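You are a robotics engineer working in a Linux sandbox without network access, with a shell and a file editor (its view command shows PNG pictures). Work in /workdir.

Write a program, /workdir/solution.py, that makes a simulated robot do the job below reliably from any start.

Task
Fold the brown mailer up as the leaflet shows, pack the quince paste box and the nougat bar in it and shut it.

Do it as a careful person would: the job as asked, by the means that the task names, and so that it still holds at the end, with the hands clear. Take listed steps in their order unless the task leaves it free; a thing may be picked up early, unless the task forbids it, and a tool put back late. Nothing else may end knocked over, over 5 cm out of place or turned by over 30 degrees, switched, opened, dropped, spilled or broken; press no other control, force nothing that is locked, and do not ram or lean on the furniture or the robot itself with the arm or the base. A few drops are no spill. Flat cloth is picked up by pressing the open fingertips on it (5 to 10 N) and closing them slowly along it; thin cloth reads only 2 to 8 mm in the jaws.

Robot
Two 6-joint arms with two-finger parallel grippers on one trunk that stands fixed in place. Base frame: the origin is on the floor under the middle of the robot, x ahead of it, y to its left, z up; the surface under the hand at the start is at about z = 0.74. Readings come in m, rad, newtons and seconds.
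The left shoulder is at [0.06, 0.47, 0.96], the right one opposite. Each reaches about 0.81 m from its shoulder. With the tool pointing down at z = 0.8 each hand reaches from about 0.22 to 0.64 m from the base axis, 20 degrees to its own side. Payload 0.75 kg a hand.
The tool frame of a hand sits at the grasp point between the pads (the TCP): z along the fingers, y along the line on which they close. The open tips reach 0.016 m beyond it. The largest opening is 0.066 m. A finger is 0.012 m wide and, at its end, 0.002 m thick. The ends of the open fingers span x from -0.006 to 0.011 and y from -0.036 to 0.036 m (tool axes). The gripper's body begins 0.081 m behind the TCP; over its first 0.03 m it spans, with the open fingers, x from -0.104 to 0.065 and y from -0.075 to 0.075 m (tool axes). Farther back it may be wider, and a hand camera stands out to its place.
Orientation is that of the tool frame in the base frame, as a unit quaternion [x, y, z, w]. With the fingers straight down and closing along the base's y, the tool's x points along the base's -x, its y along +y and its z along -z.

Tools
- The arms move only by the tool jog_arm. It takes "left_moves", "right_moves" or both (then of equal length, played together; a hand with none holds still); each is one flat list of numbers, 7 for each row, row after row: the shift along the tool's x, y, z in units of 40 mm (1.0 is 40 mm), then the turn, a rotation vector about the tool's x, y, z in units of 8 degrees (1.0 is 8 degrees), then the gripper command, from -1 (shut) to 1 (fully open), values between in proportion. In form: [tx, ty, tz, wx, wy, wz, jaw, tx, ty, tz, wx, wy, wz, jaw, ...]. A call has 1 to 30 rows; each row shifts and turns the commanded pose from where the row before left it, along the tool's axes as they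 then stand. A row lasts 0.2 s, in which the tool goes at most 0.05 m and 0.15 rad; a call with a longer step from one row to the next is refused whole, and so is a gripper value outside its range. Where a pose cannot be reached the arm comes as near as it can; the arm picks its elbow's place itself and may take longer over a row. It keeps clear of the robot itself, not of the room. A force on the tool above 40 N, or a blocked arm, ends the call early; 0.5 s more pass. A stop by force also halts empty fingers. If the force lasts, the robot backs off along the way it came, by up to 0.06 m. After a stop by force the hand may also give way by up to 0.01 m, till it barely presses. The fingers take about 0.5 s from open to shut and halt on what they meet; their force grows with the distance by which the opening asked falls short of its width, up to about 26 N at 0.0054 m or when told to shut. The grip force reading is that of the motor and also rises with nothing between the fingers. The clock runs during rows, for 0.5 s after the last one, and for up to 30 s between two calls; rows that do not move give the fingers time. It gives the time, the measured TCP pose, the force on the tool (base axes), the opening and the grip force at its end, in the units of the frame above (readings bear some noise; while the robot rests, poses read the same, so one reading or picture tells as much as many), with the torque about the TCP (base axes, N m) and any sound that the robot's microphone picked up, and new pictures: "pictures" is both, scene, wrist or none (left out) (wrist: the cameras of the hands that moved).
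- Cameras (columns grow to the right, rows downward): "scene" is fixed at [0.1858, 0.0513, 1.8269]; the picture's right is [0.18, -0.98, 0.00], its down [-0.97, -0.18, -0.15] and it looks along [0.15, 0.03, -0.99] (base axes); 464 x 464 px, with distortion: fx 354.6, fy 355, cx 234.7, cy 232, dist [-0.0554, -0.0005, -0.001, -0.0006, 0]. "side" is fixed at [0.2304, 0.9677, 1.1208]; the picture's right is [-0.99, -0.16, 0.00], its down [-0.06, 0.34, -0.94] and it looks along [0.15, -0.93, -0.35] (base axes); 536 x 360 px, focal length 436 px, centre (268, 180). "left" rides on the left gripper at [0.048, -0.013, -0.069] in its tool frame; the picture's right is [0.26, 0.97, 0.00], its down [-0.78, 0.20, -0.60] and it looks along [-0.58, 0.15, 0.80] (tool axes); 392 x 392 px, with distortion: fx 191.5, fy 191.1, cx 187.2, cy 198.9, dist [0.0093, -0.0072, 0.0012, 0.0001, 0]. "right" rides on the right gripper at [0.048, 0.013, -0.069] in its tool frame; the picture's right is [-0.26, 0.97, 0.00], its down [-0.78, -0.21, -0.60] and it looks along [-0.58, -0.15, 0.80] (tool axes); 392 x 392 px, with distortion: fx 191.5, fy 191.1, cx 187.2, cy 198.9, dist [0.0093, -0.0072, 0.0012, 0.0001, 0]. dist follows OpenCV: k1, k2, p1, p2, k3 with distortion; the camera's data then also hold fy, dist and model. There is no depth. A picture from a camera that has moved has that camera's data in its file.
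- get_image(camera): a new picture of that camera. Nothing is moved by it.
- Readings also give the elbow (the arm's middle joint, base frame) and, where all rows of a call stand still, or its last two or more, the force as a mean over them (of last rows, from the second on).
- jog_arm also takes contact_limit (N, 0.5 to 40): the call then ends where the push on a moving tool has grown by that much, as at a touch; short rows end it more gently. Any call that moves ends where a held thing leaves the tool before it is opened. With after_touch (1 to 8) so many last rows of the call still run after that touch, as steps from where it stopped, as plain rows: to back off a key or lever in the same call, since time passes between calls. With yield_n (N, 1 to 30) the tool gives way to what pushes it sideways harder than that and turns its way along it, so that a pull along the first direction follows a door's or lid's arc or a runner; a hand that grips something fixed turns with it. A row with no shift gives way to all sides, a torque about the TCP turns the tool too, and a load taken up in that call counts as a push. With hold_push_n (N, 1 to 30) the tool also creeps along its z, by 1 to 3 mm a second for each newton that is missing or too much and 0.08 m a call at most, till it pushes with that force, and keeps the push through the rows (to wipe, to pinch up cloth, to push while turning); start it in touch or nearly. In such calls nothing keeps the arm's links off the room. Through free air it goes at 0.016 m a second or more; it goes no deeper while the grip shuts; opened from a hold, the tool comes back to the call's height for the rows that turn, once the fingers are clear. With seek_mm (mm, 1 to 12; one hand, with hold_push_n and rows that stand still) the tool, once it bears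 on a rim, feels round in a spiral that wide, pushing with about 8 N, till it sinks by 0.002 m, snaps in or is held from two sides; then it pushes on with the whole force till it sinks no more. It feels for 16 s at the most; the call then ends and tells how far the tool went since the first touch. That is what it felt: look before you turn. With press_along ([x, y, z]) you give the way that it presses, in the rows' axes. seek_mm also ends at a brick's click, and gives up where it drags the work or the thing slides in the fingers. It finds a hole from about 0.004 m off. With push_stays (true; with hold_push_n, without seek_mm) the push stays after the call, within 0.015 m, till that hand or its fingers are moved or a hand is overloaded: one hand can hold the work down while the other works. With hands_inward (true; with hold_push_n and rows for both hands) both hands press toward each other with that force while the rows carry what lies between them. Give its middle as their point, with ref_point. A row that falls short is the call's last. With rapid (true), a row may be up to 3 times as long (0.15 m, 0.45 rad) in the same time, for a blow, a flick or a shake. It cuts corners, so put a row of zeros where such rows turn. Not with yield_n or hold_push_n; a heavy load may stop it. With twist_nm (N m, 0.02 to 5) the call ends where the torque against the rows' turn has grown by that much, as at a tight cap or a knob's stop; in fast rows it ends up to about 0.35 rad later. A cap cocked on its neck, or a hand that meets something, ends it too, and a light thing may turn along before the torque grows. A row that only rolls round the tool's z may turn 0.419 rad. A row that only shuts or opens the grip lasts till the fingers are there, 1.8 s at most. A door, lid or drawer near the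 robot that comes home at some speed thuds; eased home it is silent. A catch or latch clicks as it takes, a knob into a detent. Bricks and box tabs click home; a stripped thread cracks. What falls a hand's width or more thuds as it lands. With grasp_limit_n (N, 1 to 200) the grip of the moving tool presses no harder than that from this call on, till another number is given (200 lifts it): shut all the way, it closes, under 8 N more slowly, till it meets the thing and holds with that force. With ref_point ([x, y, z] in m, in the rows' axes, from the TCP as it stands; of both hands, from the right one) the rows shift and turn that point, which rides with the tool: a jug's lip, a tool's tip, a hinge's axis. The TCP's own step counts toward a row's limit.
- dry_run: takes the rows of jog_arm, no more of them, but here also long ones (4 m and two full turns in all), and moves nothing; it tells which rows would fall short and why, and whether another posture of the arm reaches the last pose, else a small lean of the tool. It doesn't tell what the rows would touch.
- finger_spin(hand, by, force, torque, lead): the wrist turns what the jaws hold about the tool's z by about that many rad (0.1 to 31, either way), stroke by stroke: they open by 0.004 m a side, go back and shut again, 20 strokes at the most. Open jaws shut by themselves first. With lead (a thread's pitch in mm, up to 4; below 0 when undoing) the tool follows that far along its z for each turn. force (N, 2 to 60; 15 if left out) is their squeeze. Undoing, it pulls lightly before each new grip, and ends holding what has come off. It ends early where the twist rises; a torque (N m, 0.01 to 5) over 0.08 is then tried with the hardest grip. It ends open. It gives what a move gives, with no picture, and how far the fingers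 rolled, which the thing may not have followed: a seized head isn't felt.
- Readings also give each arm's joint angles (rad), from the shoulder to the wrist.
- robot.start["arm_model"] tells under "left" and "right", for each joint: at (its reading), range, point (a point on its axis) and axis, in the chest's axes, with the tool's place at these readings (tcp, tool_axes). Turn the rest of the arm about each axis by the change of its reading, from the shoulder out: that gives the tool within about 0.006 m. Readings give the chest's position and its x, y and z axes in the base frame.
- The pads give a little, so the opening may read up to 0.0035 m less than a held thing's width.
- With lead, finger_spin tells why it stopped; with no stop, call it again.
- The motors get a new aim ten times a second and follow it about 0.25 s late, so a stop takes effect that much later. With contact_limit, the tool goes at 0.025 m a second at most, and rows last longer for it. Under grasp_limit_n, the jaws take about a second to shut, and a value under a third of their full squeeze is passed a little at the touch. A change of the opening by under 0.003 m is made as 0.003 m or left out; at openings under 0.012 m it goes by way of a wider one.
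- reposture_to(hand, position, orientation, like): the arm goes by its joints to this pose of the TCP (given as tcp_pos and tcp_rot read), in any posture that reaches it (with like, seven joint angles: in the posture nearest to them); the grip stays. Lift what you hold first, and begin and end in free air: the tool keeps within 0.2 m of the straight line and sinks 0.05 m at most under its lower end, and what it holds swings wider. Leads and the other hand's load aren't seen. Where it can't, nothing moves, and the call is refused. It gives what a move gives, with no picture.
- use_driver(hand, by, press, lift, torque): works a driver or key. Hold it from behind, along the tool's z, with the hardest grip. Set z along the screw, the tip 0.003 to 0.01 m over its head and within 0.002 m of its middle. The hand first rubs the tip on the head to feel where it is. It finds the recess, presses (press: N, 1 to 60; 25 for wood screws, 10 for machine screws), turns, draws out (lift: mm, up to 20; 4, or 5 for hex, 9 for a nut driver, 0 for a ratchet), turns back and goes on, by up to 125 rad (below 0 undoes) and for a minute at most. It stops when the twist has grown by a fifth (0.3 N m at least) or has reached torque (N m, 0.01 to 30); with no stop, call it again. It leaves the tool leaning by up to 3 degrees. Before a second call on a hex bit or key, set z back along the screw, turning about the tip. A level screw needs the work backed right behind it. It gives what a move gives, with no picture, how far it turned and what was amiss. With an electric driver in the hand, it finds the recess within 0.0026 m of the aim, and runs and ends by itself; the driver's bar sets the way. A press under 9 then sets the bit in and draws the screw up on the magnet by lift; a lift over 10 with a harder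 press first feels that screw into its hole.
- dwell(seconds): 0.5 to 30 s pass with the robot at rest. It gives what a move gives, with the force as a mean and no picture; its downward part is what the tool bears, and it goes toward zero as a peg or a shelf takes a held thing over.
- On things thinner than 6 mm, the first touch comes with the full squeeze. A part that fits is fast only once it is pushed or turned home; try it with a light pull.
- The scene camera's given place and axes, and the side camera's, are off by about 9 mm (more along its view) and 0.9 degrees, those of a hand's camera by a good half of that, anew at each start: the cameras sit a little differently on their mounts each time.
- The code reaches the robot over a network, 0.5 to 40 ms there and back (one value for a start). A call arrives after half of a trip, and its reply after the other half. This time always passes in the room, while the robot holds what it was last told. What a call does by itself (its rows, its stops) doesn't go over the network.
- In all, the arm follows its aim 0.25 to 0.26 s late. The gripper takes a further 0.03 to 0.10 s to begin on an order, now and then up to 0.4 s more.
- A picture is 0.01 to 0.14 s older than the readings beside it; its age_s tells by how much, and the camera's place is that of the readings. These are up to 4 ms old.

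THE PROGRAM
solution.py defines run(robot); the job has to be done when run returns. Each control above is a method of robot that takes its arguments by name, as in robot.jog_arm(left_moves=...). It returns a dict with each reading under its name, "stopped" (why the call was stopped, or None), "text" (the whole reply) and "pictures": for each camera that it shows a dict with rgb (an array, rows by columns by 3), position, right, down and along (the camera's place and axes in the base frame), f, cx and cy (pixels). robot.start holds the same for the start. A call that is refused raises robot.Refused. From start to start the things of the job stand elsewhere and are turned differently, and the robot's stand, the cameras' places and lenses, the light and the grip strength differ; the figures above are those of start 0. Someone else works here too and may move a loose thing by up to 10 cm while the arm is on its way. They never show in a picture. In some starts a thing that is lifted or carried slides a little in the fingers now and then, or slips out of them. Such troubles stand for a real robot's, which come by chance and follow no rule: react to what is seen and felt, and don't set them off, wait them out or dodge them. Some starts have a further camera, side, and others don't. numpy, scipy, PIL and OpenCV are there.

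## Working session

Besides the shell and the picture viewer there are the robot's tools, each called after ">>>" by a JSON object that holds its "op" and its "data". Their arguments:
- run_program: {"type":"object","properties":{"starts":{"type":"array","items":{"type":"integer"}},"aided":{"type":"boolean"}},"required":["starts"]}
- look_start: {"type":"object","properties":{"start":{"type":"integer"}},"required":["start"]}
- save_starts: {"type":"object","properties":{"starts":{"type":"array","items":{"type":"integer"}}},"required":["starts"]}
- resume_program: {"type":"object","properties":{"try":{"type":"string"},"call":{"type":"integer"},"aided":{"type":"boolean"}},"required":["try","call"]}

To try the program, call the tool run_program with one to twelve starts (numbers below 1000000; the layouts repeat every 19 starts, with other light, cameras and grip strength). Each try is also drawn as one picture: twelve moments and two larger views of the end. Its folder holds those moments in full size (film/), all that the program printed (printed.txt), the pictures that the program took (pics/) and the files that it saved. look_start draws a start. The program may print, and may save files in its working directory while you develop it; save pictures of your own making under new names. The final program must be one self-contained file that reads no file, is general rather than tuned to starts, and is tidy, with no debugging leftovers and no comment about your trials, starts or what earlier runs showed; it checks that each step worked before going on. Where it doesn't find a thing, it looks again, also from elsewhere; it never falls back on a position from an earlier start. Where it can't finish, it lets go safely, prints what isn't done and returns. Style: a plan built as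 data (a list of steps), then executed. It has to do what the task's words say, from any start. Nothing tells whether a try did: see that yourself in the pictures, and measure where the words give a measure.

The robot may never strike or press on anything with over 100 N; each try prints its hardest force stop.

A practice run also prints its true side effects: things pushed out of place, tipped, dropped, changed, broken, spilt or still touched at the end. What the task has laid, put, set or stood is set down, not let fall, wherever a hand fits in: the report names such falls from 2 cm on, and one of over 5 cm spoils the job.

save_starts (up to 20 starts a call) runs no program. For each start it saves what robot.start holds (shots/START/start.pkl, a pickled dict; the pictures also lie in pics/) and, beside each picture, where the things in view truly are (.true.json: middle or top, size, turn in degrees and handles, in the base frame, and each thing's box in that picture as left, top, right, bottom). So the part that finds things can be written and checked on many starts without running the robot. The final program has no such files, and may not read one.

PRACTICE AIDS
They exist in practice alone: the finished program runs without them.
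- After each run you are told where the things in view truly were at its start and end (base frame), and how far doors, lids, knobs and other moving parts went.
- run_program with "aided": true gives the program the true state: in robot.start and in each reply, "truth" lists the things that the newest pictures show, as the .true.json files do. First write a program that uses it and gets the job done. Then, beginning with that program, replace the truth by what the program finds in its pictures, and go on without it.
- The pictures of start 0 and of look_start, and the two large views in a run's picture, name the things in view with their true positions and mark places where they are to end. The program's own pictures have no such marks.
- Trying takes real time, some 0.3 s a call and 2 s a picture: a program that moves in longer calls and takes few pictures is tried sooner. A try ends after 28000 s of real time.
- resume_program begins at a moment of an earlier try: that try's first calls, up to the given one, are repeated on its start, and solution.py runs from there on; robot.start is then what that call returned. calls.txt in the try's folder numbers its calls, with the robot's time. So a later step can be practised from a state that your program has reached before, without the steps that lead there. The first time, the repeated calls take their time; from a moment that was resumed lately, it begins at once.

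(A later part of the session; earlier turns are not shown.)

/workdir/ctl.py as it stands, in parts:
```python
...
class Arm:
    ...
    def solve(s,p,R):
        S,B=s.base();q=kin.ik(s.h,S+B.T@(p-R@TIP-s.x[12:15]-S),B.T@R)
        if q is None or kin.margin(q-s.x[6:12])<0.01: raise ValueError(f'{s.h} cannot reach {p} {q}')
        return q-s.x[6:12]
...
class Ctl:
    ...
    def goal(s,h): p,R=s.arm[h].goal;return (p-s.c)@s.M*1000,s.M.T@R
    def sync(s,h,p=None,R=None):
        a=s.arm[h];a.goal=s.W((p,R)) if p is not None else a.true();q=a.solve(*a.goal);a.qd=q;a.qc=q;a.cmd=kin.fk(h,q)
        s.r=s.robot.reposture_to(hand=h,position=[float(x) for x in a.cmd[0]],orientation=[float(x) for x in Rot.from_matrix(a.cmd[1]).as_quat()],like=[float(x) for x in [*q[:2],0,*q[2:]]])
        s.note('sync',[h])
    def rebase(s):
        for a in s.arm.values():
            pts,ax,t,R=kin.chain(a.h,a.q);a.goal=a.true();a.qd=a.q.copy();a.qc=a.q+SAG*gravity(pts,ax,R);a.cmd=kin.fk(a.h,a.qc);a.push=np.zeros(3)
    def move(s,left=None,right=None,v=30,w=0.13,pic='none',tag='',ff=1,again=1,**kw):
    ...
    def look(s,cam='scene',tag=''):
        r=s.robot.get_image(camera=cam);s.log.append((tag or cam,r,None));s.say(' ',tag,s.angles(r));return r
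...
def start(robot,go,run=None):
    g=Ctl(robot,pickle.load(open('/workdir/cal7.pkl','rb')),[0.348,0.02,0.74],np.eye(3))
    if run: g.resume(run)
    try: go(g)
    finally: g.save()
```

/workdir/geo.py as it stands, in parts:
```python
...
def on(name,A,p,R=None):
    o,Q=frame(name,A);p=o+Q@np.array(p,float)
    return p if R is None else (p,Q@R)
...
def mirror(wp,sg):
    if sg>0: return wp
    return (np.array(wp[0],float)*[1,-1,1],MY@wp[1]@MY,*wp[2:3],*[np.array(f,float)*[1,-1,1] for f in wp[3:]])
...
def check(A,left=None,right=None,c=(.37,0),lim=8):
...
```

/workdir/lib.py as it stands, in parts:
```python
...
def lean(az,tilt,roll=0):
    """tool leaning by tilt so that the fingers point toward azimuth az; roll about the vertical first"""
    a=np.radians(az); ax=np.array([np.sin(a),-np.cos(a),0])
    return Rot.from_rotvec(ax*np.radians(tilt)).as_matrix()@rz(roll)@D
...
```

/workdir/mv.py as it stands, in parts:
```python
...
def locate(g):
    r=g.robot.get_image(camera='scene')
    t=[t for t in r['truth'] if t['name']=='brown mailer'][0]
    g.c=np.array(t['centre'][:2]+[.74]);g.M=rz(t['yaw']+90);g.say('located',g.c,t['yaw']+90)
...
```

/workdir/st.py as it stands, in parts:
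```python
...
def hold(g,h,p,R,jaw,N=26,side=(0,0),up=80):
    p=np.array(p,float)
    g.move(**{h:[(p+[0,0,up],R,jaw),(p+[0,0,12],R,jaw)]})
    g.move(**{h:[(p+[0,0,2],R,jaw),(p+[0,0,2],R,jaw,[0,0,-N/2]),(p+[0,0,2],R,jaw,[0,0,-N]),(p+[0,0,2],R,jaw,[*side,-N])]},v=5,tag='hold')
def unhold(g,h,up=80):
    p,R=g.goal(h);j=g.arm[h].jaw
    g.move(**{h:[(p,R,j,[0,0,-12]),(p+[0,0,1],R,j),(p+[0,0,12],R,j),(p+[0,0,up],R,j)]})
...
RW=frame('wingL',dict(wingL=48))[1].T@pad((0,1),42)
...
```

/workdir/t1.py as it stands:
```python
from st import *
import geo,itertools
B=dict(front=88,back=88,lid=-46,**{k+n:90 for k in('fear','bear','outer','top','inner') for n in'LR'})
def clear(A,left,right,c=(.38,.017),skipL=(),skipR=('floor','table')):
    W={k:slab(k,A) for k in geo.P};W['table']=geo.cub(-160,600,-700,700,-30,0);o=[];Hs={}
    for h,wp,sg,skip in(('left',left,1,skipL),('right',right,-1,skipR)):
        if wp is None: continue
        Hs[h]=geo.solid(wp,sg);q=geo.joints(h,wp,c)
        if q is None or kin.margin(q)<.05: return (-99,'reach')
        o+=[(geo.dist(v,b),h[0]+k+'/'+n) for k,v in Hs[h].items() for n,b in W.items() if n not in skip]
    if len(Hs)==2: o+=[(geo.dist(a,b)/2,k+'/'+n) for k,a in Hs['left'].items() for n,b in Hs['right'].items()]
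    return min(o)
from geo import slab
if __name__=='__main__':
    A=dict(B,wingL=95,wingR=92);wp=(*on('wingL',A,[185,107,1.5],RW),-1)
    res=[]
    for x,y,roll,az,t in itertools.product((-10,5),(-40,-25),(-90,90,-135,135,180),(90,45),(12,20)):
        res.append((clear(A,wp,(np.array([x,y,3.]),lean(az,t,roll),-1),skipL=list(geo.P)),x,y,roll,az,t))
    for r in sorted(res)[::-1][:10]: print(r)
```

```bash
cd /workdir && cat > t2.py <<'EOF'
from t1 import *
RW2=rz(-25)@RW
print(RW2[:,2])
A=dict(B,wingL=92,wingR=92);wp=(*on('wingL',A,[180,107,1.5],RW2),-1)
res=[]
for x,y,roll,az,t in itertools.product((-15,-5),(-25,-15),(-90,180),(90,60),(8,14)):
    res.append((clear(A,wp,(np.array([x,y,3.]),lean(az,t,roll),-1),skipL=list(geo.P)),x,y,roll,az,t))
for r in sorted(res)[::-1][:6]: print(r)
H=(np.array([-12,-20,3.]),lean(90,12,180),-1)
for w in(0,45,92):
    A=dict(B,wingL=w,wingR=92);print(w,check(A,(*on('wingL',A,[180,107,1.5],RW2),-1),H,(.38,.017)))
for w,y in((50,125),(155,30)):
    A=dict(B,wingL=w,wingR=92);print(w,check(A,(*on('lid',A,[182,y,19],RW),.2),H,(.38,.017)))
EOF
python3 t2.py; python3 -c "
import cv2
im=cv2.imread('shots/0/pics/000_scene.png')[20:190,110:330];cv2.imwrite('v/a.png',cv2.resize(im,None,fx=4,fy=4,interpolation=cv2.INTER_CUBIC))"
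```

```text
[-0.423 -0.906  0.   ]
((np.float64(8.851790263544522), 'rf-/front'), -5, -25, -90, 60, 8)
((np.float64(8.41679533352592), 'rail/body'), -5, -15, -90, 60, 8)
((np.float64(8.376067311467528), 'rf-/front'), -5, -15, 180, 60, 8)
((np.float64(8.376067311395751), 'rf-/front'), -5, -25, 180, 60, 8)
((np.float64(8.354628899509514), 'rcam/lid'), -5, -25, 180, 90, 8)
((np.float64(6.035649007204718), 'rrail/lid'), -5, -25, -90, 90, 8)
0 L:m16 q3=73 q456=[76, 82, -76] f+/wingL=-2 f-/wingL=-2 R:m21 q3=73 q456=[9, 49, -131] f+/floor=-0 f+/front=5 f+/table=3 f-/floor=-0 f-/front=6 f-/table=3 hands f-/rail=72
45 L:m40 q3=95 q456=[52, 40, -34] f+/wingL=-2 f-/wingL=-2 R:m21 q3=73 q456=[9, 49, -131] f+/floor=-0 f+/front=5 f+/table=3 f-/floor=-0 f-/front=6 f-/table=3 hands rail/rail=57
92 L:m33 q3=71 q456=[-15, 62, 55] f+/wingL=-2 f-/wingL=-2 R:m21 q3=73 q456=[9, 49, -131] f+/floor=-0 f+/front=5 f+/table=3 f-/floor=-0 f-/front=6 f-/table=3 hands rail/body=32
50 L:m21 q3=97 q456=[103, 82, -99] R:m21 q3=73 q456=[9, 49, -131] f+/floor=-0 f+/front=5 f+/table=3 f-/floor=-0 f-/front=6 f-/table=3 hands f+/rail=89
155 L:m17 q3=88 q456=[111, 73, -96] f+/lid=1 f+/wingL=1 R:m21 q3=73 q456=[9, 49, -131] f+/floor=-0 f+/front=5 f+/table=3 f-/floor=-0 f-/front=6 f-/table=3 hands f-/f+=50
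```

```bash
cd /workdir && cat >> st.py <<'EOF'
RW2=rz(-25)@RW
HW=lean(60,8,180)
def wing(g,sg):
    h,o=('left','right')[::sg];mv=lambda wps,**k:g.move(**{h:[mirror(w,sg) for w in wps]},**k)
    S=dict(back=88,lid=-46);at=lambda w,y,j,x=180:(*on('wingL',dict(S,wingL=w),[x+(y-107)*.466,y,1.5],RW2),j)
    g.sync(o,*mirror(([-15,-50,170],HW),sg))
    hold(g,o,*mirror(([-5,-20,0],HW),sg),-1,24,(0,3*sg),up=100)
    g.sync(h,*mirror(at(10,185,0)[:2],sg))
    mv([at(5,160,.3),at(5,107,.3)],v=20,tag='on',pic='wrist')
    mv([at(5,107,j) for j in(-.3,-1,-1,-1)],tag='pinch',pic='wrist')
    mv([at(w,107,-1) for w in(20,35,50,65,80,92)],w=.08,tag='fold',pic='wrist')
    g.r=g.robot.dwell(seconds=7);g.look('side')
    mv([at(w,107,-1) for w in(75,55)],w=.08,tag='back')
    mv([at(55,107,-.3)]*3+[at(55,165,-.3)],v=15,tag='open',pic='wrist')
    def jaws(y,w,F=0): 
        p,R=on('lid',S,[182,y,-1.5],RW);return (*fin(p,R,1,w/33-1)[:3],[0,-F,0])
    mv([jaws(160,31)],tag='side',pic='wrist')
    for y,w,F in((120,31,0),(105,34,2),(95,39,3),(83,42,5),(65,42,6),(45,42,6),(30,42,2),(30,34,0),(30,27,0)):
        mv([jaws(y,w,F)]*2,v=6,tag=f'y{y} w{w}',pic='wrist')
    g.r=g.robot.dwell(seconds=10);g.look('side')
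    mv([jaws(30,64)]*3+[jaws(165,64)],v=15,tag='off',pic='wrist');g.look('side')
    unhold(g,o,140)
EOF
cat > solution.py <<'EOF'
import sys; sys.path.insert(0,'/workdir')
from st import *
def run(robot): start(robot,go,'039_start7')
def go(g):
    locate(g);p,R=g.goal('left');g.rebase()
    g.move(left=[(p,R,-.5,[0,0,-13]),(p,R,-.5,[0,-5,-26])],tag='rehold')
    sg=-1;h,o=('left','right')[::sg];mv=lambda wps,**k:g.move(**{h:[mirror(w,sg) for w in wps]},**k)
    for w,z in((22,12),(19,12),(16,12),(12,12),(9,12)):
        mv([fin([0,95,z],D,1,w/33-1)]*2,v=5,tag=f'w{w} z{z}');g.say('   width',g.arm[h].width,g.r[h+'_grasp_force'])
    mv([([0,89,13],D,0)]*3+[([0,89,110],D,0)],v=15,tag='open',pic='wrist')
    R=lean(0,0,90)
    mv([([0,88,110],R,.8),([0,88,75],R,.8)],tag='over',pic='wrist')
    mv([([0,88,66],R,.8,[0,0,-F]) for F in(0,8,16,22,22,22,10,0)],v=4,tag='press')
    mv([([0,88,130],R,.8)],tag='up',pic='wrist')
    unhold(g,o,130)
    g.move(left=[([-20,250,170],g.goal('left')[1],1)],right=[([-20,-200,170],g.goal('right')[1],1)],pic='both');g.look('side')
    locate(g)
    wing(g,1)
    locate(g)
EOF
```

```text
(no output)
```

>>> {"op": "resume_program", "data": {"try": "039_start7", "call": 211, "aided": true}}

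```text
start 7: the program ran to its end; ended at 521 s after 44 calls; force stops 0; side effects: none; picture: runs/041_start7/film.png
truly, at the start (base frame, m): brown mailer middle [0.348, 0.02, 0.741], turned -90.0 degrees; quince paste box middle [0.379, -0.353, 0.749], turned -91.0 degrees; brown mailer inside top [0.352, 0.02, 0.743], turned -90.0 degrees; nougat bar middle [0.384, 0.422, 0.749], turned 41.0 degrees; brown mailer left inner wall middle [0.348, 0.214, 0.741], turned to 0.0 degrees (shut 90.0, open 0.0); brown mailer left wall top middle [0.348, 0.18, 0.741], turned to 0.0 degrees (shut 90.0, open 0.0); brown mailer left back ear middle [0.435, 0.135, 0.741], turned to 0.0 degrees (shut 90.0, open 0.0); brown mailer left outer wall middle [0.348, 0.145, 0.741], turned to -0.0 degrees (shut 90.0, open 0.0); brown mailer left lid wing middle [0.523, 0.125, 0.741], turned to 0.0 degrees (shut 90.0, open 0.0); brown mailer left front ear middle [0.261, 0.135, 0.741], turned to -0.0 degrees (shut 90.0, open 0.0); brown mailer back wall middle [0.436, 0.02, 0.741], turned to -0.0 degrees (shut 90.0, open 0.0); brown mailer right front ear middle [0.261, -0.095, 0.741], turned to -0.0 degrees (shut 90.0, open 0.0); brown mailer right outer wall middle [0.348, -0.105, 0.741], turned to -0.0 degrees (shut 90.0, open 0.0); brown mailer lid middle [0.522, 0.02, 0.741], turned to -0.0 degrees (shut 90.0, open 0.0); brown mailer right wall top middle [0.348, -0.14, 0.741], turned to 0.0 degrees (shut 90.0, open 0.0); brown mailer front wall middle [0.26, 0.02, 0.741], turned to 0.0 degrees (shut 90.0, open 0.0)
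truly, at the end (base frame, m): brown mailer middle [0.376, 0.017, 0.741], turned -87.0 degrees; quince paste box middle [0.379, -0.353, 0.749], turned -91.0 degrees; brown mailer inside top [0.38, 0.017, 0.743], turned -87.0 degrees; nougat bar middle [0.384, 0.422, 0.749], turned 41.0 degrees; brown mailer left lid wing middle [0.451, 0.101, 0.86], turned to 92.2 degrees (shut 90.0, open 0.0); brown mailer right wall top middle [0.38, -0.074, 0.805], turned to 89.9 degrees (shut 90.0, open 0.0); brown mailer lid middle [0.471, 0.021, 0.843], turned to -46.2 degrees (shut 90.0, open 0.0); brown mailer front wall middle [0.319, 0.014, 0.773], turned to 89.5 degrees (shut 90.0, open 0.0); brown mailer right lid wing middle [0.476, -0.084, 0.843], turned to 0.2 degrees (shut 90.0, open 0.0); brown mailer right inner wall middle [0.38, -0.07, 0.774], turned to 89.4 degrees (shut 90.0, open 0.0); brown mailer back wall middle [0.432, 0.019, 0.773], turned to 90.7 degrees (shut 90.0, open 0.0); brown mailer right outer wall middle [0.38, -0.077, 0.773], turned to 89.6 degrees (shut 90.0, open 0.0); brown mailer left wall top middle [0.372, 0.107, 0.805], turned to 90.0 degrees (shut 90.0, open 0.0); brown mailer left back ear middle [0.403, 0.108, 0.771], turned to 89.5 degrees (shut 90.0, open 0.0); brown mailer right back ear middle [0.411, -0.072, 0.771], turned to 89.5 degrees (shut 90.0, open 0.0); brown mailer tuck flap middle [0.53, 0.024, 0.901], turned to 0.1 degrees (shut 90.0, open 0.0)
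truly, parts that move: brown mailer left inner wall turns from 90 (shut) to 0 (open) degrees: 0 at the start, 0 to 89.3 on the way, 89.3 at the end; brown mailer left wall top turns from 90 (shut) to 0 (open) degrees: 0 at the start, 0 to 90.7 on the way, 90 at the end; brown mailer left back ear turns from 90 (shut) to 0 (open) degrees: 0 at the start, 0 to 89.5 on the way, 89.5 at the end; brown mailer left outer wall turns from 90 (shut) to 0 (open) degrees: -0 at the start, -0 to 89.6 on the way, 89.6 at the end; brown mailer left lid wing turns from 90 (shut) to 0 (open) degrees: 0 at the start, 0 to 154.4 on the way, 92.2 at the end; brown mailer left front ear turns from 90 (shut) to 0 (open) degrees: -0 at the start, -0 to 89.5 on the way, 89.5 at the end; brown mailer back wall turns from 90 (shut) to 0 (open) degrees: -0 at the start, -0 to 90.7 on the way, 90.7 at the end; brown mailer right front ear turns from 90 (shut) to 0 (open) degrees: -0 at the start, -0 to 89.5 on the way, 89.5 at the end
```

```bash
cd /workdir && cat > o.sh <<'EOF'
# o.sh run [keep-regex]: compact log
f=$(ls -d runs/$1*)/out.txt
sed -E "s/ (LBE|LFE|RBE|RFE|LOW|ROW${2})=-?[0-9]+//g; s/ t0//" $f | cut -c1-200; tail -1 $(dirname $f)/calls.txt
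EOF
sh o.sh 041 '|LIW|LWT'
```

```text
434 resumed after w25 z12 L[28, 42, 2] e[-2.1, -0.4, 0.2] F[-2, 0, 6] R[35, -85, 13] e[2.3, 0.2, 1.3] F[-1, -1, 1] STOP stopped in row 2 (right hand): the held thing left the tool; the commanded pose 
located [0.378 0.017 0.74 ] 2.0
435 rehold L[0, 45, 2] e[-1.8, -0.2, -0.0] F[-2, 6, 27] | M[0, 0, 0] y2 BW=88 FW=88 L=-46 LLW=10 RIW=79 RWT=85
436 w22 z12 R[1, -83, 13] e[1.3, 1.0, 1.1] F[6, 8, 0] | M[0, 0, 0] y2 BW=88 FW=88 L=-46 LLW=10 RIW=79 RWT=87
   width 0.0227 3.3
438 w19 z12 R[1, -85, 13] e[0.0, 0.0, 0.0] F[-2, -2, 1] STOP stopped in row 2 (right hand): the held thing left the tool; the commanded pose is now the measured  | M[0, -1, 0] y2 BW=88 FW=88 L=-46 LLW
439 w19 z12 again L[0, 45, 2] e[-1.7, -0.3, -0.0] F[-4, 6, 34] R[1, -85, 13] e[0.6, 0.8, 0.6] F[0, -2, 5] | M[0, -1, 0] y2 BW=88 FW=88 L=-46 LLW=10 RIW=91 RWT=78
   width 0.0192 3.1
440 w16 z12 R[1, -89, 12] e[0.0, 0.0, 0.0] F[0, -1, -1] STOP stopped in row 2 (right hand): the held thing left the tool; the commanded pose is now the measured  | M[1, -1, 0] y2 BW=87 FW=87 L=-46 LLW
441 w16 z12 again L[0, 44, 2] e[-1.3, -0.7, 0.1] F[-2, 3, 24] R[-3, -88, 7] e[-2.5, -0.7, -4.5] F[-5, -8, 2] | M[1, -1, 0] y2 BW=87 FW=87 L=-46 LLW=10 RIW=99 RWT=80
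   width 0.0157 0.0
442 w12 z12 R[-1, -90, 9] e[-1.2, -0.8, -3.4] F[6, 7, -2] heard: click, click | M[1, -1, 0] y2 BW=89 FW=89 L=-46 LLW=10 RIW=99 RWT=80
   width 0.0119 0.0
444 w9 z12 R[-2, -90, 9] e[-1.7, 0.5, -3.1] F[5, 8, 0] | M[1, -1, 0] y2 BW=89 FW=89 L=-46 LLW=10 RIW=100 RWT=81
   width 0.0091 4.2
446 open R[0, -90, 107] e[-0.2, -1.3, -3.0] F[-1, -1, -4] | M[1, -1, 0] y2 BW=89 FW=89 L=-46 LLW=10 RIW=98 RWT=81
450 over R[-2, -89, 71] e[-2.1, -0.8, -4.1] F[2, 1, 2] | M[1, -1, 0] y2 BW=89 FW=89 L=-46 LLW=10 RIW=98 RWT=81
452 press R[-2, -88, 65] e[-1.8, -0.1, -0.5] F[-4, -4, 9] | M[1, -1, 0] y2 BW=89 FW=89 L=-46 LLW=10 RIW=89 RWT=90
454 up R[-1, -88, 127] e[-0.9, 0.0, -2.6] F[-1, 0, -3] | M[1, -1, 0] y2 BW=89 FW=89 L=-46 LLW=10 RIW=89 RWT=90
456  L[2, 46, 128] e[0.4, 0.6, -3.6] F[0, 1, -4] | M[1, -1, 0] y2 BW=89 FW=89 L=-46 LLW=10 RIW=89 RWT=90
458  L[-20, 250, 169] e[0.0, -0.3, -1.3] F[6, -2, 0] R[-20, -201, 167] e[0.1, -1.4, -2.7] F[5, 5, 0] | M[1, -1, 0] y2 BW=89 FW=89 L=-46 LLW=10 RIW=89 RWT=90
   M[1, -1, 0] y2 BW=89 FW=89 L=-46 LLW=10 RIW=89 RWT=90
located [0.379 0.016 0.74 ] 2.0
462 sync R[-16, -54, 163] e[-1.1, -3.6, -6.8] F[-4, -6, 0] | M[0, 0, 0] y2 BW=89 FW=89 L=-46 LLW=10 RIW=89 RWT=90
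464  R[-5, -20, 12] e[0.0, -0.1, 0.1] F[2, 2, 2] | M[0, 0, 0] y2 BW=89 FW=89 L=-46 LLW=10 RIW=89 RWT=90
465 hold R[-6, -20, 2] e[-0.6, 0.3, 0.0] F[5, 3, 28] | M[0, 0, 0] y2 BW=89 FW=89 L=-46 LLW=10 RIW=89 RWT=90
468 sync L[114, 184, 135] e[-4.4, 0.7, -7.6] F[-7, 1, 1] | M[0, 0, 0] y2 BW=89 FW=89 L=-46 LLW=10 RIW=89 RWT=90
470 on L[102, 107, 106] e[-0.0, 0.1, -0.5] F[-6, 2, 3] | M[0, 0, 0] y2 BW=89 FW=89 L=-46 LLW=10 RIW=89 RWT=90
472 pinch L[103, 106, 106] e[1.4, -0.5, -0.7] F[-5, 3, 3] | M[0, 0, 0] y2 BW=89 FW=89 L=-48 LLW=5 RIW=89 RWT=90
477 fold L[85, 80, 124] e[-1.3, -1.4, 0.4] F[-6, 6, 1] | M[-1, 1, 0] y2 BW=90 FW=89 L=-48 LLW=91 RIW=89 RWT=90
   M[-1, 1, 0] y2 BW=89 FW=89 L=-48 LLW=92 RIW=89 RWT=90
487 back L[90, 95, 120] e[0.3, -1.2, -0.1] F[4, -4, -3] | M[-1, 1, 0] y2 BW=90 FW=89 L=-49 LLW=55 RIW=89 RWT=90
490 open L[78, 130, 174] e[-0.3, -0.1, 0.1] F[5, -4, -2] | M[-1, 1, 0] y2 BW=90 FW=89 L=-49 LLW=52 RIW=89 RWT=90
492 side L[97, 160, 115] e[0.5, -0.0, -0.5] F[-4, 1, 3] | M[-1, 1, 0] y2 BW=90 FW=89 L=-49 LLW=52 RIW=89 RWT=90
495 y120 w31 L[97, 120, 115] e[0.3, 0.2, -0.3] F[-5, 3, 4] | M[-1, 1, 0] y2 BW=90 FW=89 L=-49 LLW=52 RIW=89 RWT=90
496 y105 w34 L[95, 104, 117] e[-0.6, -0.8, -0.1] F[-5, 4, 2] | M[-1, 1, 0] y2 BW=90 FW=89 L=-49 LLW=60 RIW=89 RWT=90
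497 y95 w39 L[93, 94, 118] e[-0.6, -0.8, -0.9] F[-4, 2, 0] | M[-1, 1, 0] y2 BW=90 FW=89 L=-48 LLW=75 RIW=89 RWT=90
499 y83 w42 L[92, 81, 120] e[-0.8, -1.8, 0.3] F[-4, 4, 3] | M[-1, 0, 0] y2 BW=90 FW=89 L=-47 LLW=94 RIW=89 RWT=90
500 y65 w42 L[91, 62, 120] e[-2.3, -3.3, -0.2] F[-5, 5, 3] | M[-1, 0, 0] y2 BW=90 FW=89 L=-46 LLW=120 RIW=89 RWT=90
502 y45 w42 L[90, 41, 119] e[-2.5, -3.9, -0.3] F[-6, 4, 4] | M[-1, 0, 0] y2 BW=90 FW=89 L=-48 LLW=133 RIW=89 RWT=90
503 y30 w42 L[93, 29, 119] e[0.0, -0.6, -0.7] F[-6, 4, 3] | M[-1, 0, 0] y2 BW=90 FW=89 L=-49 LLW=130 RIW=89 RWT=90
504 y30 w34 L[95, 28, 116] e[-0.4, -2.1, -0.6] F[-2, -1, 2] | M[-2, 1, 0] y2 BW=90 FW=89 L=-50 LLW=145 RIW=89 RWT=90
505 y30 w27 L[95, 27, 115] e[-2.8, -3.2, 1.2] F[-5, -4, 4] | M[-2, 1, 0] y2 BW=90 FW=90 L=-48 LLW=153 RIW=89 RWT=90
   M[-2, 1, 0] y3 BW=90 FW=90 L=-48 LLW=154 RIW=89 RWT=90
519 off L[86, 166, 128] e[0.0, 0.9, 0.5] F[5, -1, -4] | M[-2, 1, 0] y3 BW=91 FW=90 L=-46 LLW=92 RIW=89 RWT=90
   M[-2, 1, 0] y3 BW=91 FW=90 L=-46 LLW=92 RIW=89 RWT=90
521  R[-4, -20, 144] e[0.9, 0.1, 1.7] F[-1, -1, -3] | M[-3, 1, 0] y3 BW=91 FW=90 L=-46 LLW=92 RIW=89 RWT=90
located [0.376 0.017 0.74 ] 3.0
255 521.2 s get_image
```

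```bash
cd /workdir && cat >> st.py <<'EOF'
def pack(g,sg):
    h=('left','right')[sg<0];mv=lambda wps,**k:g.move(**{h:wps},**k)
    name,w,c,z,t=(('nougat bar',34,-20,22,-13),('quince paste box',46,19,21,15))[sg<0]
    T=[t for t in g.robot.get_image(camera='scene')['truth'] if t['name']==name][0]
    p=(np.array(T['centre'])-g.c)@g.M*1000;yaw=T['yaw']-np.degrees(np.arctan2(g.M[1,0],g.M[0,0]))
    q=lambda p,R:g.arm[h].solve(*g.W((p,R)))
    def q6(p,R):
        try: return abs(q(p,R)[5])
        except ValueError: return 9
    R=min((lean(0,0,yaw+k) for k in(0,180)),key=lambda R:q6(p,R));P=min((lean(0,t,k) for k in(90,-90)),key=lambda R:q6([c,0,z],R))
    g.sync(h,p+Z*130,R)
    mv([(p+Z*90,R,1)],tag='over',pic='wrist')
    mv([(p+Z*20,R,1),(p,R,1)],v=15,tag='down',pic='wrist')
    mv([(p,R,-1)]*8,tag='grip',pic='wrist',grasp_limit_n=20);g.say(g.arm[h].width,g.r[h+'_grasp_force'])
    mv([(p+Z*20,R,-1),(p+Z*130,R,-1)],v=20,tag='lift',pic='wrist')
    e=np.array([c,0,z]);top=e-P[:,2]*85
    mv([([-10,sg*150,130],P,-1),(top,P,-1)],v=25,tag='carry',pic='wrist');g.say(g.arm[h].width)
    mv([(e-P[:,2]*20,P,-1),(e,P,-1)],v=10,tag='lower',pic='wrist');g.look('side')
    j=(w+6)/33-1
    mv([(e,P,j)]*5,tag='open',pic='wrist',grasp_limit_n=200)
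    mv([(e-P[:,2]*20,P,j),(e-P[:,2]*110,P,j),([-20,sg*220,150],P,j)],v=20,tag='out',pic='both')
    for T in g.r['truth']:
        if T['name']==name: g.say(np.round((np.array(T['centre'])-g.c)@g.M*1000),T['yaw'],T['tilt'])
EOF
cat > solution.py <<'EOF'
import sys; sys.path.insert(0,'/workdir')
from st import *
def run(robot): start(robot,go,'041_start7')
def go(g):
    locate(g)
    g.move(right=[([-20,-180,190],g.goal('right')[1],1)],left=[([0,170,190],g.goal('left')[1],1)])
    wing(g,-1)
    g.move(right=[([0,-220,190],g.goal('right')[1],1)],left=[([-20,220,170],g.goal('left')[1],1)])
    locate(g)
    pack(g,-1);locate(g);pack(g,1);locate(g)
EOF
```

```text
(no output)
```

>>> {"op": "resume_program", "data": {"try": "041_start7", "call": 255, "aided": true}}

```text
start 7: the program ran to its end; ended at 635 s after 55 calls; force stops 0; side effects: none; picture: runs/042_start7/film.png
truly, at the start (base frame, m): brown mailer middle [0.348, 0.02, 0.741], turned -90.0 degrees; quince paste box middle [0.379, -0.353, 0.749], turned -91.0 degrees; brown mailer inside top [0.352, 0.02, 0.743], turned -90.0 degrees; nougat bar middle [0.384, 0.422, 0.749], turned 41.0 degrees; brown mailer left inner wall middle [0.348, 0.214, 0.741], turned to 0.0 degrees (shut 90.0, open 0.0); brown mailer left wall top middle [0.348, 0.18, 0.741], turned to 0.0 degrees (shut 90.0, open 0.0); brown mailer left back ear middle [0.435, 0.135, 0.741], turned to 0.0 degrees (shut 90.0, open 0.0); brown mailer left outer wall middle [0.348, 0.145, 0.741], turned to -0.0 degrees (shut 90.0, open 0.0); brown mailer left lid wing middle [0.523, 0.125, 0.741], turned to 0.0 degrees (shut 90.0, open 0.0); brown mailer left front ear middle [0.261, 0.135, 0.741], turned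 to -0.0 degrees (shut 90.0, open 0.0); brown mailer back wall middle [0.436, 0.02, 0.741], turned to -0.0 degrees (shut 90.0, open 0.0); brown mailer right front ear middle [0.261, -0.095, 0.741], turned to -0.0 degrees (shut 90.0, open 0.0); brown mailer right outer wall middle [0.348, -0.105, 0.741], turned to -0.0 degrees (shut 90.0, open 0.0); brown mailer lid middle [0.522, 0.02, 0.741], turned to -0.0 degrees (shut 90.0, open 0.0); brown mailer right wall top middle [0.348, -0.14, 0.741], turned to 0.0 degrees (shut 90.0, open 0.0); brown mailer front wall middle [0.26, 0.02, 0.741], turned to 0.0 degrees (shut 90.0, open 0.0)
truly, at the end (base frame, m): brown mailer middle [0.376, 0.016, 0.741], turned -88.0 degrees; quince paste box middle [0.4, 0.021, 0.752], turned -88.0 degrees; brown mailer inside top [0.38, 0.016, 0.743], turned -88.0 degrees; nougat bar middle [0.352, 0.019, 0.752], turned -88.0 degrees; brown mailer left wall top middle [0.373, 0.106, 0.805], turned to 89.9 degrees (shut 90.0, open 0.0); brown mailer right wall top middle [0.38, -0.075, 0.805], turned to 89.9 degrees (shut 90.0, open 0.0); brown mailer left lid wing middle [0.455, 0.1, 0.858], turned to 92.1 degrees (shut 90.0, open 0.0); brown mailer right lid wing middle [0.462, -0.063, 0.859], turned to 91.1 degrees (shut 90.0, open 0.0); brown mailer left outer wall middle [0.372, 0.109, 0.773], turned to 89.6 degrees (shut 90.0, open 0.0); brown mailer right outer wall middle [0.38, -0.078, 0.773], turned to 89.6 degrees (shut 90.0, open 0.0); brown mailer right front ear middle [0.348, -0.076, 0.772], turned to 89.5 degrees (shut 90.0, open 0.0); brown mailer left front ear middle [0.341, 0.104, 0.772], turned to 89.5 degrees (shut 90.0, open 0.0); brown mailer left inner wall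 middle [0.373, 0.102, 0.774], turned to 89.5 degrees (shut 90.0, open 0.0); brown mailer right inner wall middle [0.38, -0.071, 0.774], turned to 89.4 degrees (shut 90.0, open 0.0); brown mailer right back ear middle [0.411, -0.073, 0.772], turned to 89.5 degrees (shut 90.0, open 0.0); brown mailer lid middle [0.474, 0.02, 0.841], turned to -48.6 degrees (shut 90.0, open 0.0)
truly, parts that move: brown mailer left inner wall turns from 90 (shut) to 0 (open) degrees: 0 at the start, 0 to 89.5 on the way, 89.5 at the end; brown mailer left wall top turns from 90 (shut) to 0 (open) degrees: 0 at the start, 0 to 90.7 on the way, 89.9 at the end; brown mailer left back ear turns from 90 (shut) to 0 (open) degrees: 0 at the start, 0 to 89.5 on the way, 89.5 at the end; brown mailer left outer wall turns from 90 (shut) to 0 (open) degrees: -0 at the start, -0 to 89.6 on the way, 89.6 at the end; brown mailer left lid wing turns from 90 (shut) to 0 (open) degrees: 0 at the start, 0 to 154.4 on the way, 92.1 at the end; brown mailer left front ear turns from 90 (shut) to 0 (open) degrees: -0 at the start, -0 to 89.5 on the way, 89.5 at the end; brown mailer back wall turns from 90 (shut) to 0 (open) degrees: -0 at the start, -0 to 90.7 on the way, 90 at the end; brown mailer right front ear turns from 90 (shut) to 0 (open) degrees: -0 at the start, -0 to 89.5 on the way, 89.5 at the end
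```

```bash
cd /workdir && sh o.sh 042 '|LIW|LWT|RIW|RWT|FW' | tail -42
```

```text
561 y83 w42 R[91, -80, 118] e[-1.9, 3.0, -2.0] F[-6, -5, 2] | M[0, 0, 0] y3 BW=90 L=-46 RLW=97
562 y65 w42 R[90, -60, 119] e[-3.3, 4.6, -0.6] F[-6, -6, 4] | M[0, 0, 0] y3 BW=90 L=-45 LLW=92 RLW=124
564 y45 w42 R[89, -40, 119] e[-3.6, 5.4, -0.4] F[-6, -4, 4] | M[0, 0, 0] y3 BW=90 L=-48 RLW=133
565 y30 w42 R[93, -29, 118] e[-0.4, 1.4, -1.7] F[-6, -5, 4] | M[0, 0, 0] y3 BW=90 L=-51 LLW=92 RLW=131
566 y30 w34 R[93, -26, 115] e[-2.2, 4.3, -2.1] F[-6, 0, 4] | M[0, -1, 0] y3 BW=90 L=-50 RLW=143
568 y30 w27 R[96, -26, 113] e[0.0, 0.0, 0.0] F[0, -1, 0] STOP stopped in row 2 (right hand): the held thing left the tool; the commanded pose is now the measured  | M[0, -1, 0] y2 BW=90 L=-50 LLW=92 R
569 y30 w27 again L[-7, 20, 1] e[-2.0, -0.0, -0.7] F[-2, 4, 23] R[94, -27, 113] e[-3.6, 3.3, -1.0] F[5, 9, -4] | M[0, -1, 0] y2 BW=90 L=-48 LLW=92 RLW=154
   M[0, -1, 0] y2 BW=90 L=-48 LLW=92 RLW=153
583 off R[83, -165, 126] e[-2.5, 0.0, -2.0] F[6, 2, -5] | M[0, -1, 0] y2 BW=90 L=-49 LLW=92 RLW=91
   M[0, -1, 0] y2 BW=90 L=-49 LLW=92 RLW=91
585  L[-5, 21, 140] e[0.1, 1.1, -2.4] F[-1, 1, -3] | M[0, -1, 0] y2 BW=90 L=-49 LLW=92 RLW=91
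587  L[-21, 219, 168] e[-1.0, -1.0, -2.0] F[4, -4, 0] R[-2, -220, 188] e[-2.0, -0.3, -2.5] F[4, 2, -5] | M[0, -1, 0] y2 BW=90 L=-49 LLW=92 RLW=91
located [0.376 0.016 0.74 ] 2.0
590 sync R[-18, -372, 125] e[-7.9, -3.2, -14.2] F[1, 1, -2] | M[0, 0, 0] y2 BW=90 L=-49 LLW=92 RLW=91
590 over R[-10, -370, 99] e[0.2, -1.0, 0.3] F[1, 0, 2] | M[0, 0, 0] y2 BW=90 L=-49 LLW=92
592 down R[-10, -370, 9] e[-0.0, -1.4, -0.3] F[3, 0, 2] | M[0, 0, 0] y2 BW=90 L=-49 LLW=92 RLW=91
595 grip R[-11, -370, 8] e[-0.6, -1.6, -1.3] F[-1, 0, 4] | M[0, 0, 0] y2 BW=90 L=-49 LLW=92 RLW=91
0.0455 19.5
597 lift R[-9, -369, 138] e[1.2, 0.1, -1.2] F[0, 0, -5] | M[0, 0, 0] y2 BW=90 L=-49 LLW=92 RLW=91
601 carry R[-5, 0, 102] e[-2.4, -0.5, -1.2] F[-4, -9, -1] | M[0, 0, 0] y2 BW=90 L=-49 LLW=92 RLW=91
0.0455
603 lower R[19, 0, 20] e[0.4, -0.0, -1.4] F[-5, -8, 1] | M[0, 0, 0] y2 BW=90 L=-49 LLW=92 RLW=91
   M[0, 0, 0] y2 BW=90 L=-49 LLW=92 RLW=91
605 open R[21, 1, 19] e[1.6, 0.8, -1.6] F[-4, -5, 2] | M[0, 0, 0] y2 BW=90 L=-49 LLW=92 RLW=91
609 out R[-19, -218, 151] e[1.5, 1.9, 0.8] F[5, 5, -1] | M[0, 0, 0] y2 BW=90 L=-49 LLW=92 RLW=91
[21.  5. 12.] -88.0 0
located [0.376 0.016 0.74 ] 2.0
613 sync L[23, 404, 139] e[0.7, -1.3, 0.3] F[0, 0, 2] | M[0, 0, 0] y2 BW=90 L=-49 LLW=92 RLW=91
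614 over L[22, 405, 99] e[-0.2, -0.4, 0.3] F[1, -1, 2] | M[0, 0, 0] y2 BW=90 L=-49 LLW=92 RLW=91
616 down L[22, 406, 9] e[-0.6, 0.8, -0.4] F[1, -1, 3] | M[0, 0, 0] y2 BW=90 L=-49 LLW=92 RLW=91
619 grip L[20, 407, 7] e[-1.8, 1.3, -2.1] F[-1, -1, 2] | M[0, 0, 0] y2 BW=90 L=-49 LLW=92 RLW=91
0.0333 19.9
621 lift L[22, 405, 138] e[0.2, -0.3, -0.7] F[0, 1, -5] | M[0, 0, 0] y2 BW=90 L=-49 LLW=92 RLW=91
627 carry L[-1, 0, 104] e[-0.1, 0.5, -1.1] F[-8, 9, 0] | M[0, 0, 0] y2 BW=90 L=-49 LLW=92 RLW=91
0.0333
629 lower L[-21, 1, 20] e[-0.9, 1.0, -1.7] F[2, -2, 1] | M[0, 0, 0] y2 BW=90 L=-49 RLW=91
   M[0, 0, 0] y2 BW=90 L=-49 RLW=91
631 open L[-24, 1, 19] e[-3.7, 0.7, -3.4] F[-4, 5, 2] | M[0, 0, 0] y2 BW=90 L=-49 RLW=91
635 out L[-19, 221, 151] e[0.5, 0.6, 0.6] F[6, -4, 0] | M[0, 0, 0] y2 LLW=92 RLW=91
[-24.   4.  12.] -88.0 0
located [0.376 0.016 0.74 ] 2.0
310 635.2 s get_image
```

```bash
cd /workdir
cat >> st.py <<'EOF'
def tuckpinch(l,t,y=62,j=-1,flip=0): return (*on('tuck',dict(back=90,lid=l,tuck=t),[262,y,1.5],RW@rz(180*flip)),j)
def tuckpush(l,t,b,L,w,N=0,y=-35):
    S=dict(back=90,lid=l,tuck=t);p,Q=on('tuck',S,[229+b,y,0],np.eye(3));R=rx(-20)@lean(0,L,-90)
    side=-np.sign(R[0,1])
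    return fin(p+Z*2*Q[2,2]**2,R,side,w/33-1,Q[:,2]*N)
def lidpush(l,d,L,w,N=0,y=-35):
    p,Q=on('lid',dict(back=90,lid=l),[119.8+d,y,0],np.eye(3));R=rx(-20)@lean(0,L,-90)
    return fin(p+Z*2,R,np.sign(R[0,1]),w/33-1,Q[:,2]*N)
HR=lean(90,42,0)
EOF
cat > t2.py <<'EOF'
from t1 import *
B.update(back=90,front=90,wingL=92,wingR=92);c=(.376,-.016)
for roll in(0,180):
  H=(np.array([-5,-90,66.]),lean(90,42,roll),-1);print(check(dict(B,lid=50,tuck=90),None,H,c))
for flip in(0,1):
  for l,t in((-49,0),(-20,30),(15,60),(50,90)):
    print(flip,l,t,check(dict(B,lid=l,tuck=t),tuckpinch(l,t,flip=flip),None,c))
H=(np.array([-5,-90,66.]),HR,-1)
for a in((28,54,35,0,45),(45,62,35,5,45),(57,75,33,12,45),(60,113,33,14,45),(70,108,28,17,45)):
    print(a,check(dict(B,lid=a[0],tuck=a[1]),tuckpush(*a),H,c),tuckpush(*a)[0].round(),tuckpush(*a)[1][:,0])
for a in((70,64,17,45),(78,64,8,58),(90,64,0,64)):
    print(a,check(dict(B,lid=a[0],tuck=100),lidpush(*a),H,c),lidpush(*a)[0].round())
EOF
python3 t2.py
```

```text
R:m42 q3=112 q456=[72, 35, -25] f+/wingR=6 f+/outerR=2 f+/topR=-0 f+/innerR=3 f-/wingR=8 f-/outerR=0 f-/topR=-1 f-/innerR=3
R:m21 q3=114 q456=[74, 34, 154] f+/wingR=8 f+/outerR=0 f+/topR=-1 f+/innerR=3 f-/wingR=6 f-/outerR=2 f-/topR=-0 f-/innerR=3
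0 -49 0 L:m13 q3=69 q456=[104, 71, -79] f+/tuck=-2 f-/tuck=-2
0 -20 30 L:m28 q3=94 q456=[110, 71, -147] f+/tuck=-2 f-/tuck=-2
0 15 60 L:m36 q3=114 q456=[120, 73, 132] f+/tuck=-2 f-/tuck=-2
0 50 90 L:m26 q3=119 q456=[127, 80, 53] f+/tuck=-2 f-/tuck=-2 f-/wingL=2 dummy/table=2
1 -49 0 L:m14 q3=71 q456=[105, 71, 99] f+/tuck=-2 f-/tuck=-2
1 -20 30 L:m29 q3=93 q456=[110, 71, 32] f+/tuck=-2 f-/tuck=-2
1 15 60 L:m35 q3=113 q456=[119, 73, -47] f+/tuck=-2 f-/tuck=-2
1 50 90 L:m27 q3=119 q456=[127, 79, -126] f+/tuck=-2 f+/wingL=0 f-/tuck=-2
(28, 54, 35, 0, 45) L:m27 q3=52 q456=[12, 69, -37] f-/tuck=-0 R:m42 q3=112 q456=[72, 35, -25] f+/wingR=8 f+/outerR=2 f+/topR=-0 f+/innerR=3 f-/outerR=0 f-/topR=-1 f-/innerR=3 hands f-/rail=41 [ -7. -35. 170.] [-0.     0.94  -0.342]
(45, 62, 35, 5, 45) L:m31 q3=67 q456=[7, 55, -33] f+/lid=3 f-/tuck=-0 R:m42 q3=112 q456=[72, 35, -25] f+/wingR=6 f+/outerR=2 f+/topR=-0 f+/innerR=3 f-/wingR=8 f-/outerR=0 f-/topR=-1 f-/innerR=3 hands f+/f-=40 [-32. -34. 137.] [-0.     0.94  -0.342]
(57, 75, 33, 12, 45) L:m32 q3=75 q456=[-3, 44, -24] f+/lid=-2 f-/tuck=-1 R:m42 q3=112 q456=[72, 35, -25] f+/wingR=6 f+/outerR=2 f+/topR=-0 f+/innerR=3 f-/wingR=8 f-/outerR=0 f-/topR=-1 f-/innerR=3 hands f+/f+=40 [-39. -33. 109.] [-0.     0.94  -0.342]
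(60, 113, 33, 14, 45) L:m30 q3=74 q456=[-5, 42, -23] f+/lid=-3 f-/tuck=-0 R:m42 q3=112 q456=[72, 35, -25] f+/wingR=6 f+/outerR=2 f+/topR=-0 f+/innerR=3 f-/wingR=7 f-/outerR=0 f-/topR=-1 f-/innerR=3 hands dummy/rail=25 [-22. -33.  92.] [-0.     0.94  -0.342]
(70, 108, 28, 17, 45) L:m30 q3=77 q456=[-11, 38, -17] f+/lid=-4 f-/tuck=-0 R:m42 q3=112 q456=[72, 35, -25] f+/wingR=6 f+/outerR=2 f+/topR=-0 f+/innerR=3 f-/wingR=7 f-/outerR=0 f-/topR=-1 f-/innerR=3 hands dummy/rail=17 [-27. -33.  80.] [-0.     0.94  -0.342]
(70, 64, 17, 45) L:m29 q3=75 q456=[-10, 39, -17] f+/lid=0 f-/lid=5 f-/tuck=-6 R:m42 q3=112 q456=[72, 35, -25] f+/wingR=6 f+/outerR=2 f+/topR=-0 f+/innerR=3 f-/wingR=7 f-/outerR=0 f-/topR=-1 f-/innerR=3 hands dummy/rail=18 [-25. -37.  84.]
(78, 64, 8, 58) L:m28 q3=72 q456=[4, 44, -30] f+/lid=0 R:m42 q3=112 q456=[72, 35, -25] f+/wingR=5 f+/outerR=2 f+/topR=-0 f+/innerR=3 f-/wingR=7 f-/outerR=0 f-/topR=-1 f-/innerR=3 hands dummy/rail=12 [-35. -36.  78.]
(90, 64, 0, 64) L:m25 q3=69 q456=[13, 50, -39] f+/lid=0 R:m42 q3=112 q456=[72, 35, -25] f+/lid=7 f+/wingR=5 f+/outerR=2 f+/topR=-0 f+/innerR=3 f-/lid=8 f-/wingR=6 f-/outerR=0 f-/topR=-1 f-/innerR=3 hands dummy/rail=4 [-39. -35.  68.]
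```

```bash
cd /workdir && cat >> st.py <<'EOF'
def tuckpush(l,t,b,L,w,N=0,y=-30):
    S=dict(back=90,lid=l,tuck=t);p,Q=on('tuck',S,[229+b,y,0],np.eye(3));R=rx(-26)@lean(0,L,-90)
    return fin(p+Z*2.5*Q[2,2]**2,R,-np.sign(R[0,1]),w/33-1,Q[:,2]*N)
def lidpush(l,d,L,w,N=0,y=-30):
    p,Q=on('lid',dict(back=90,lid=l),[119.8+d,y,0],np.eye(3));R=rx(-26)@lean(0,L,-90)
    return fin(p+Z*2.5,R,np.sign(R[0,1]),w/33-1,Q[:,2]*N)
def tuck(g):
    mv=lambda wps,**k:g.move(left=wps,**k)
    g.sync('right',[-5,-150,150],HR)
    hold(g,'right',[-5,-90,64],HR,-1,22,up=50)
    g.sync('left',*tuckpinch(-48,0,160,0,1)[:2])
    mv([tuckpinch(-48,0,y,.3,1) for y in(130,63)],v=20,tag='on',pic='wrist')
    mv([tuckpinch(-48,0,63,j,1) for j in(-.3,-1,-1,-1)],tag='pinch',pic='wrist')
    for ss in(((-35,12),(-20,30),(0,48)),((15,60),(25,68)),((35,76),(42,80)),((50,85),)):
        mv([tuckpinch(l,t,63,-1,1) for l,t in ss],v=10,w=.08,tag=f'carry {ss[-1]}',pic='wrist')
    g.r=g.robot.dwell(seconds=8);g.look('side')
    mv([tuckpinch(l,t,63,-1,1) for l,t in((40,68),(28,51))],v=10,w=.08,tag='back')
    mv([tuckpinch(28,51,y,-.2,1) for y in(63,63,63,150)],v=15,tag='open',pic='wrist');g.look('side')
def shut(g):
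    mv=lambda wps,**k:g.move(left=wps,**k)
    p,R,j,F=tuckpush(28,51,35,0,45)
    g.sync('left',p+[-10,70,45],R)
    mv([(p+[-5,0,25],R,j)],tag='over',pic='wrist')
    for a in((28,51,35,0,45,0),(36,56,35,3,45,1),(45,62,35,7,45,2),(57,75,33,16,45,4),(59,95,33,18,45,7),(60,113,33,18,45,10),(65,111,31,20,45,10),(70,108,28,22,45,10)):
        mv([tuckpush(*a)],v=6,w=.06,tag=f'{a[:2]}',pic='wrist')
    g.look('side')
    for a in((71,64,20,52,4),(78,64,10,60,5),(85,64,3,64,6),(90,64,0,64,10)):
        mv([lidpush(*a)],v=6,w=.06,tag=f'{a[:2]}',pic='wrist')
    g.r=g.robot.dwell(seconds=12);g.look('side')
    p,R,j,F=lidpush(90,64,0,64)
    mv([(p,R,j),(p+Z*30,R,j),(p+[0,100,100],R,j)],v=10,tag='off',pic='wrist')
    unhold(g,'right',80)
    g.r=g.robot.dwell(seconds=25);g.look('side')
EOF
cat > solution.py <<'EOF'
import sys; sys.path.insert(0,'/workdir')
from st import *
def run(robot): start(robot,go,'042_start7')
def go(g):
    locate(g);tuck(g);locate(g);shut(g)
EOF
```

```text
(no output)
```

>>> {"op": "resume_program", "data": {"try": "042_start7", "call": 310, "aided": true}}

```text
start 7: the program ran to its end; ended at 733 s after 38 calls; force stops 0; side effects: gift box right roll is still touched; picture: runs/043_start7/film.png
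truly, at the start (base frame, m): brown mailer middle [0.348, 0.02, 0.741], turned -90.0 degrees; quince paste box middle [0.379, -0.353, 0.749], turned -91.0 degrees; brown mailer inside top [0.352, 0.02, 0.743], turned -90.0 degrees; nougat bar middle [0.384, 0.422, 0.749], turned 41.0 degrees; brown mailer left inner wall middle [0.348, 0.214, 0.741], turned to 0.0 degrees (shut 90.0, open 0.0); brown mailer left wall top middle [0.348, 0.18, 0.741], turned to 0.0 degrees (shut 90.0, open 0.0); brown mailer left back ear middle [0.435, 0.135, 0.741], turned to 0.0 degrees (shut 90.0, open 0.0); brown mailer left outer wall middle [0.348, 0.145, 0.741], turned to -0.0 degrees (shut 90.0, open 0.0); brown mailer left lid wing middle [0.523, 0.125, 0.741], turned to 0.0 degrees (shut 90.0, open 0.0); brown mailer left front ear middle [0.261, 0.135, 0.741], turned to -0.0 degrees (shut 90.0, open 0.0); brown mailer back wall middle [0.436, 0.02, 0.741], turned to -0.0 degrees (shut 90.0, open 0.0); brown mailer right front ear middle [0.261, -0.095, 0.741], turned to -0.0 degrees (shut 90.0, open 0.0); brown mailer right outer wall middle [0.348, -0.105, 0.741], turned to -0.0 degrees (shut 90.0, open 0.0); brown mailer lid middle [0.522, 0.02, 0.741], turned to -0.0 degrees (shut 90.0, open 0.0); brown mailer right wall top middle [0.348, -0.14, 0.741], turned to 0.0 degrees (shut 90.0, open 0.0); brown mailer front wall middle [0.26, 0.02, 0.741], turned to 0.0 degrees (shut 90.0, open 0.0)
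truly, at the end (base frame, m): brown mailer middle [0.379, -0.028, 0.789], turned -87.0 degrees; quince paste box middle [0.402, 0.005, 0.783], turned -88.0 degrees; brown mailer inside top [0.383, -0.027, 0.79], turned -87.0 degrees; nougat bar middle [0.355, -0.005, 0.786], turned -88.0 degrees; brown mailer right wall top middle [0.381, -0.074, 0.889], turned to 91.7 degrees (shut 90.0, open 0.0); brown mailer right outer wall middle [0.382, -0.092, 0.863], turned to 89.5 degrees (shut 90.0, open 0.0); brown mailer right inner wall middle [0.382, -0.086, 0.86], turned to 87.6 degrees (shut 90.0, open 0.0); brown mailer right front ear middle [0.35, -0.092, 0.86], turned to 89.5 degrees (shut 90.0, open 0.0); brown mailer right back ear middle [0.413, -0.089, 0.861], turned to 89.5 degrees (shut 90.0, open 0.0); brown mailer right lid wing middle [0.413, -0.037, 0.932], turned to 90.9 degrees (shut 90.0, open 0.0); brown mailer tuck flap middle [0.404, 0.062, 0.939], turned to 85.1 degrees (shut 90.0, open 0.0); brown mailer left lid wing middle [0.406, 0.104, 0.849], turned to 91.8 degrees (shut 90.0, open 0.0); brown mailer lid middle [0.433, 0.035, 0.89], turned to 0.6 degrees (shut 90.0, open 0.0); brown mailer front wall middle [0.321, -0.015, 0.816], turned to 89.7 degrees (shut 90.0, open 0.0); brown mailer back wall middle [0.435, -0.009, 0.816], turned to 89.4 degrees (shut 90.0, open 0.0); brown mailer left wall top middle [0.373, 0.082, 0.797], turned to 89.7 degrees (shut 90.0, open 0.0)
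truly, parts that move: brown mailer left inner wall turns from 90 (shut) to 0 (open) degrees: 0 at the start, 0 to 89.6 on the way, 89.6 at the end; brown mailer left wall top turns from 90 (shut) to 0 (open) degrees: 0 at the start, 0 to 90 on the way, 89.7 at the end; brown mailer left back ear turns from 90 (shut) to 0 (open) degrees: 0 at the start, 0 to 89.5 on the way, 89.5 at the end; brown mailer left outer wall turns from 90 (shut) to 0 (open) degrees: -0 at the start, -0 to 89.6 on the way, 89.6 at the end; brown mailer left lid wing turns from 90 (shut) to 0 (open) degrees: 0 at the start, 0 to 92.2 on the way, 91.8 at the end; brown mailer left front ear turns from 90 (shut) to 0 (open) degrees: -0 at the start, -0 to -0 on the way, -0 at the end; brown mailer back wall turns from 90 (shut) to 0 (open) degrees: -0 at the start, -0 to 91.2 on the way, 89.4 at the end; brown mailer right front ear turns from 90 (shut) to 0 (open) degrees: -0 at the start, -0 to 89.5 on the way, 89.5 at the end
```

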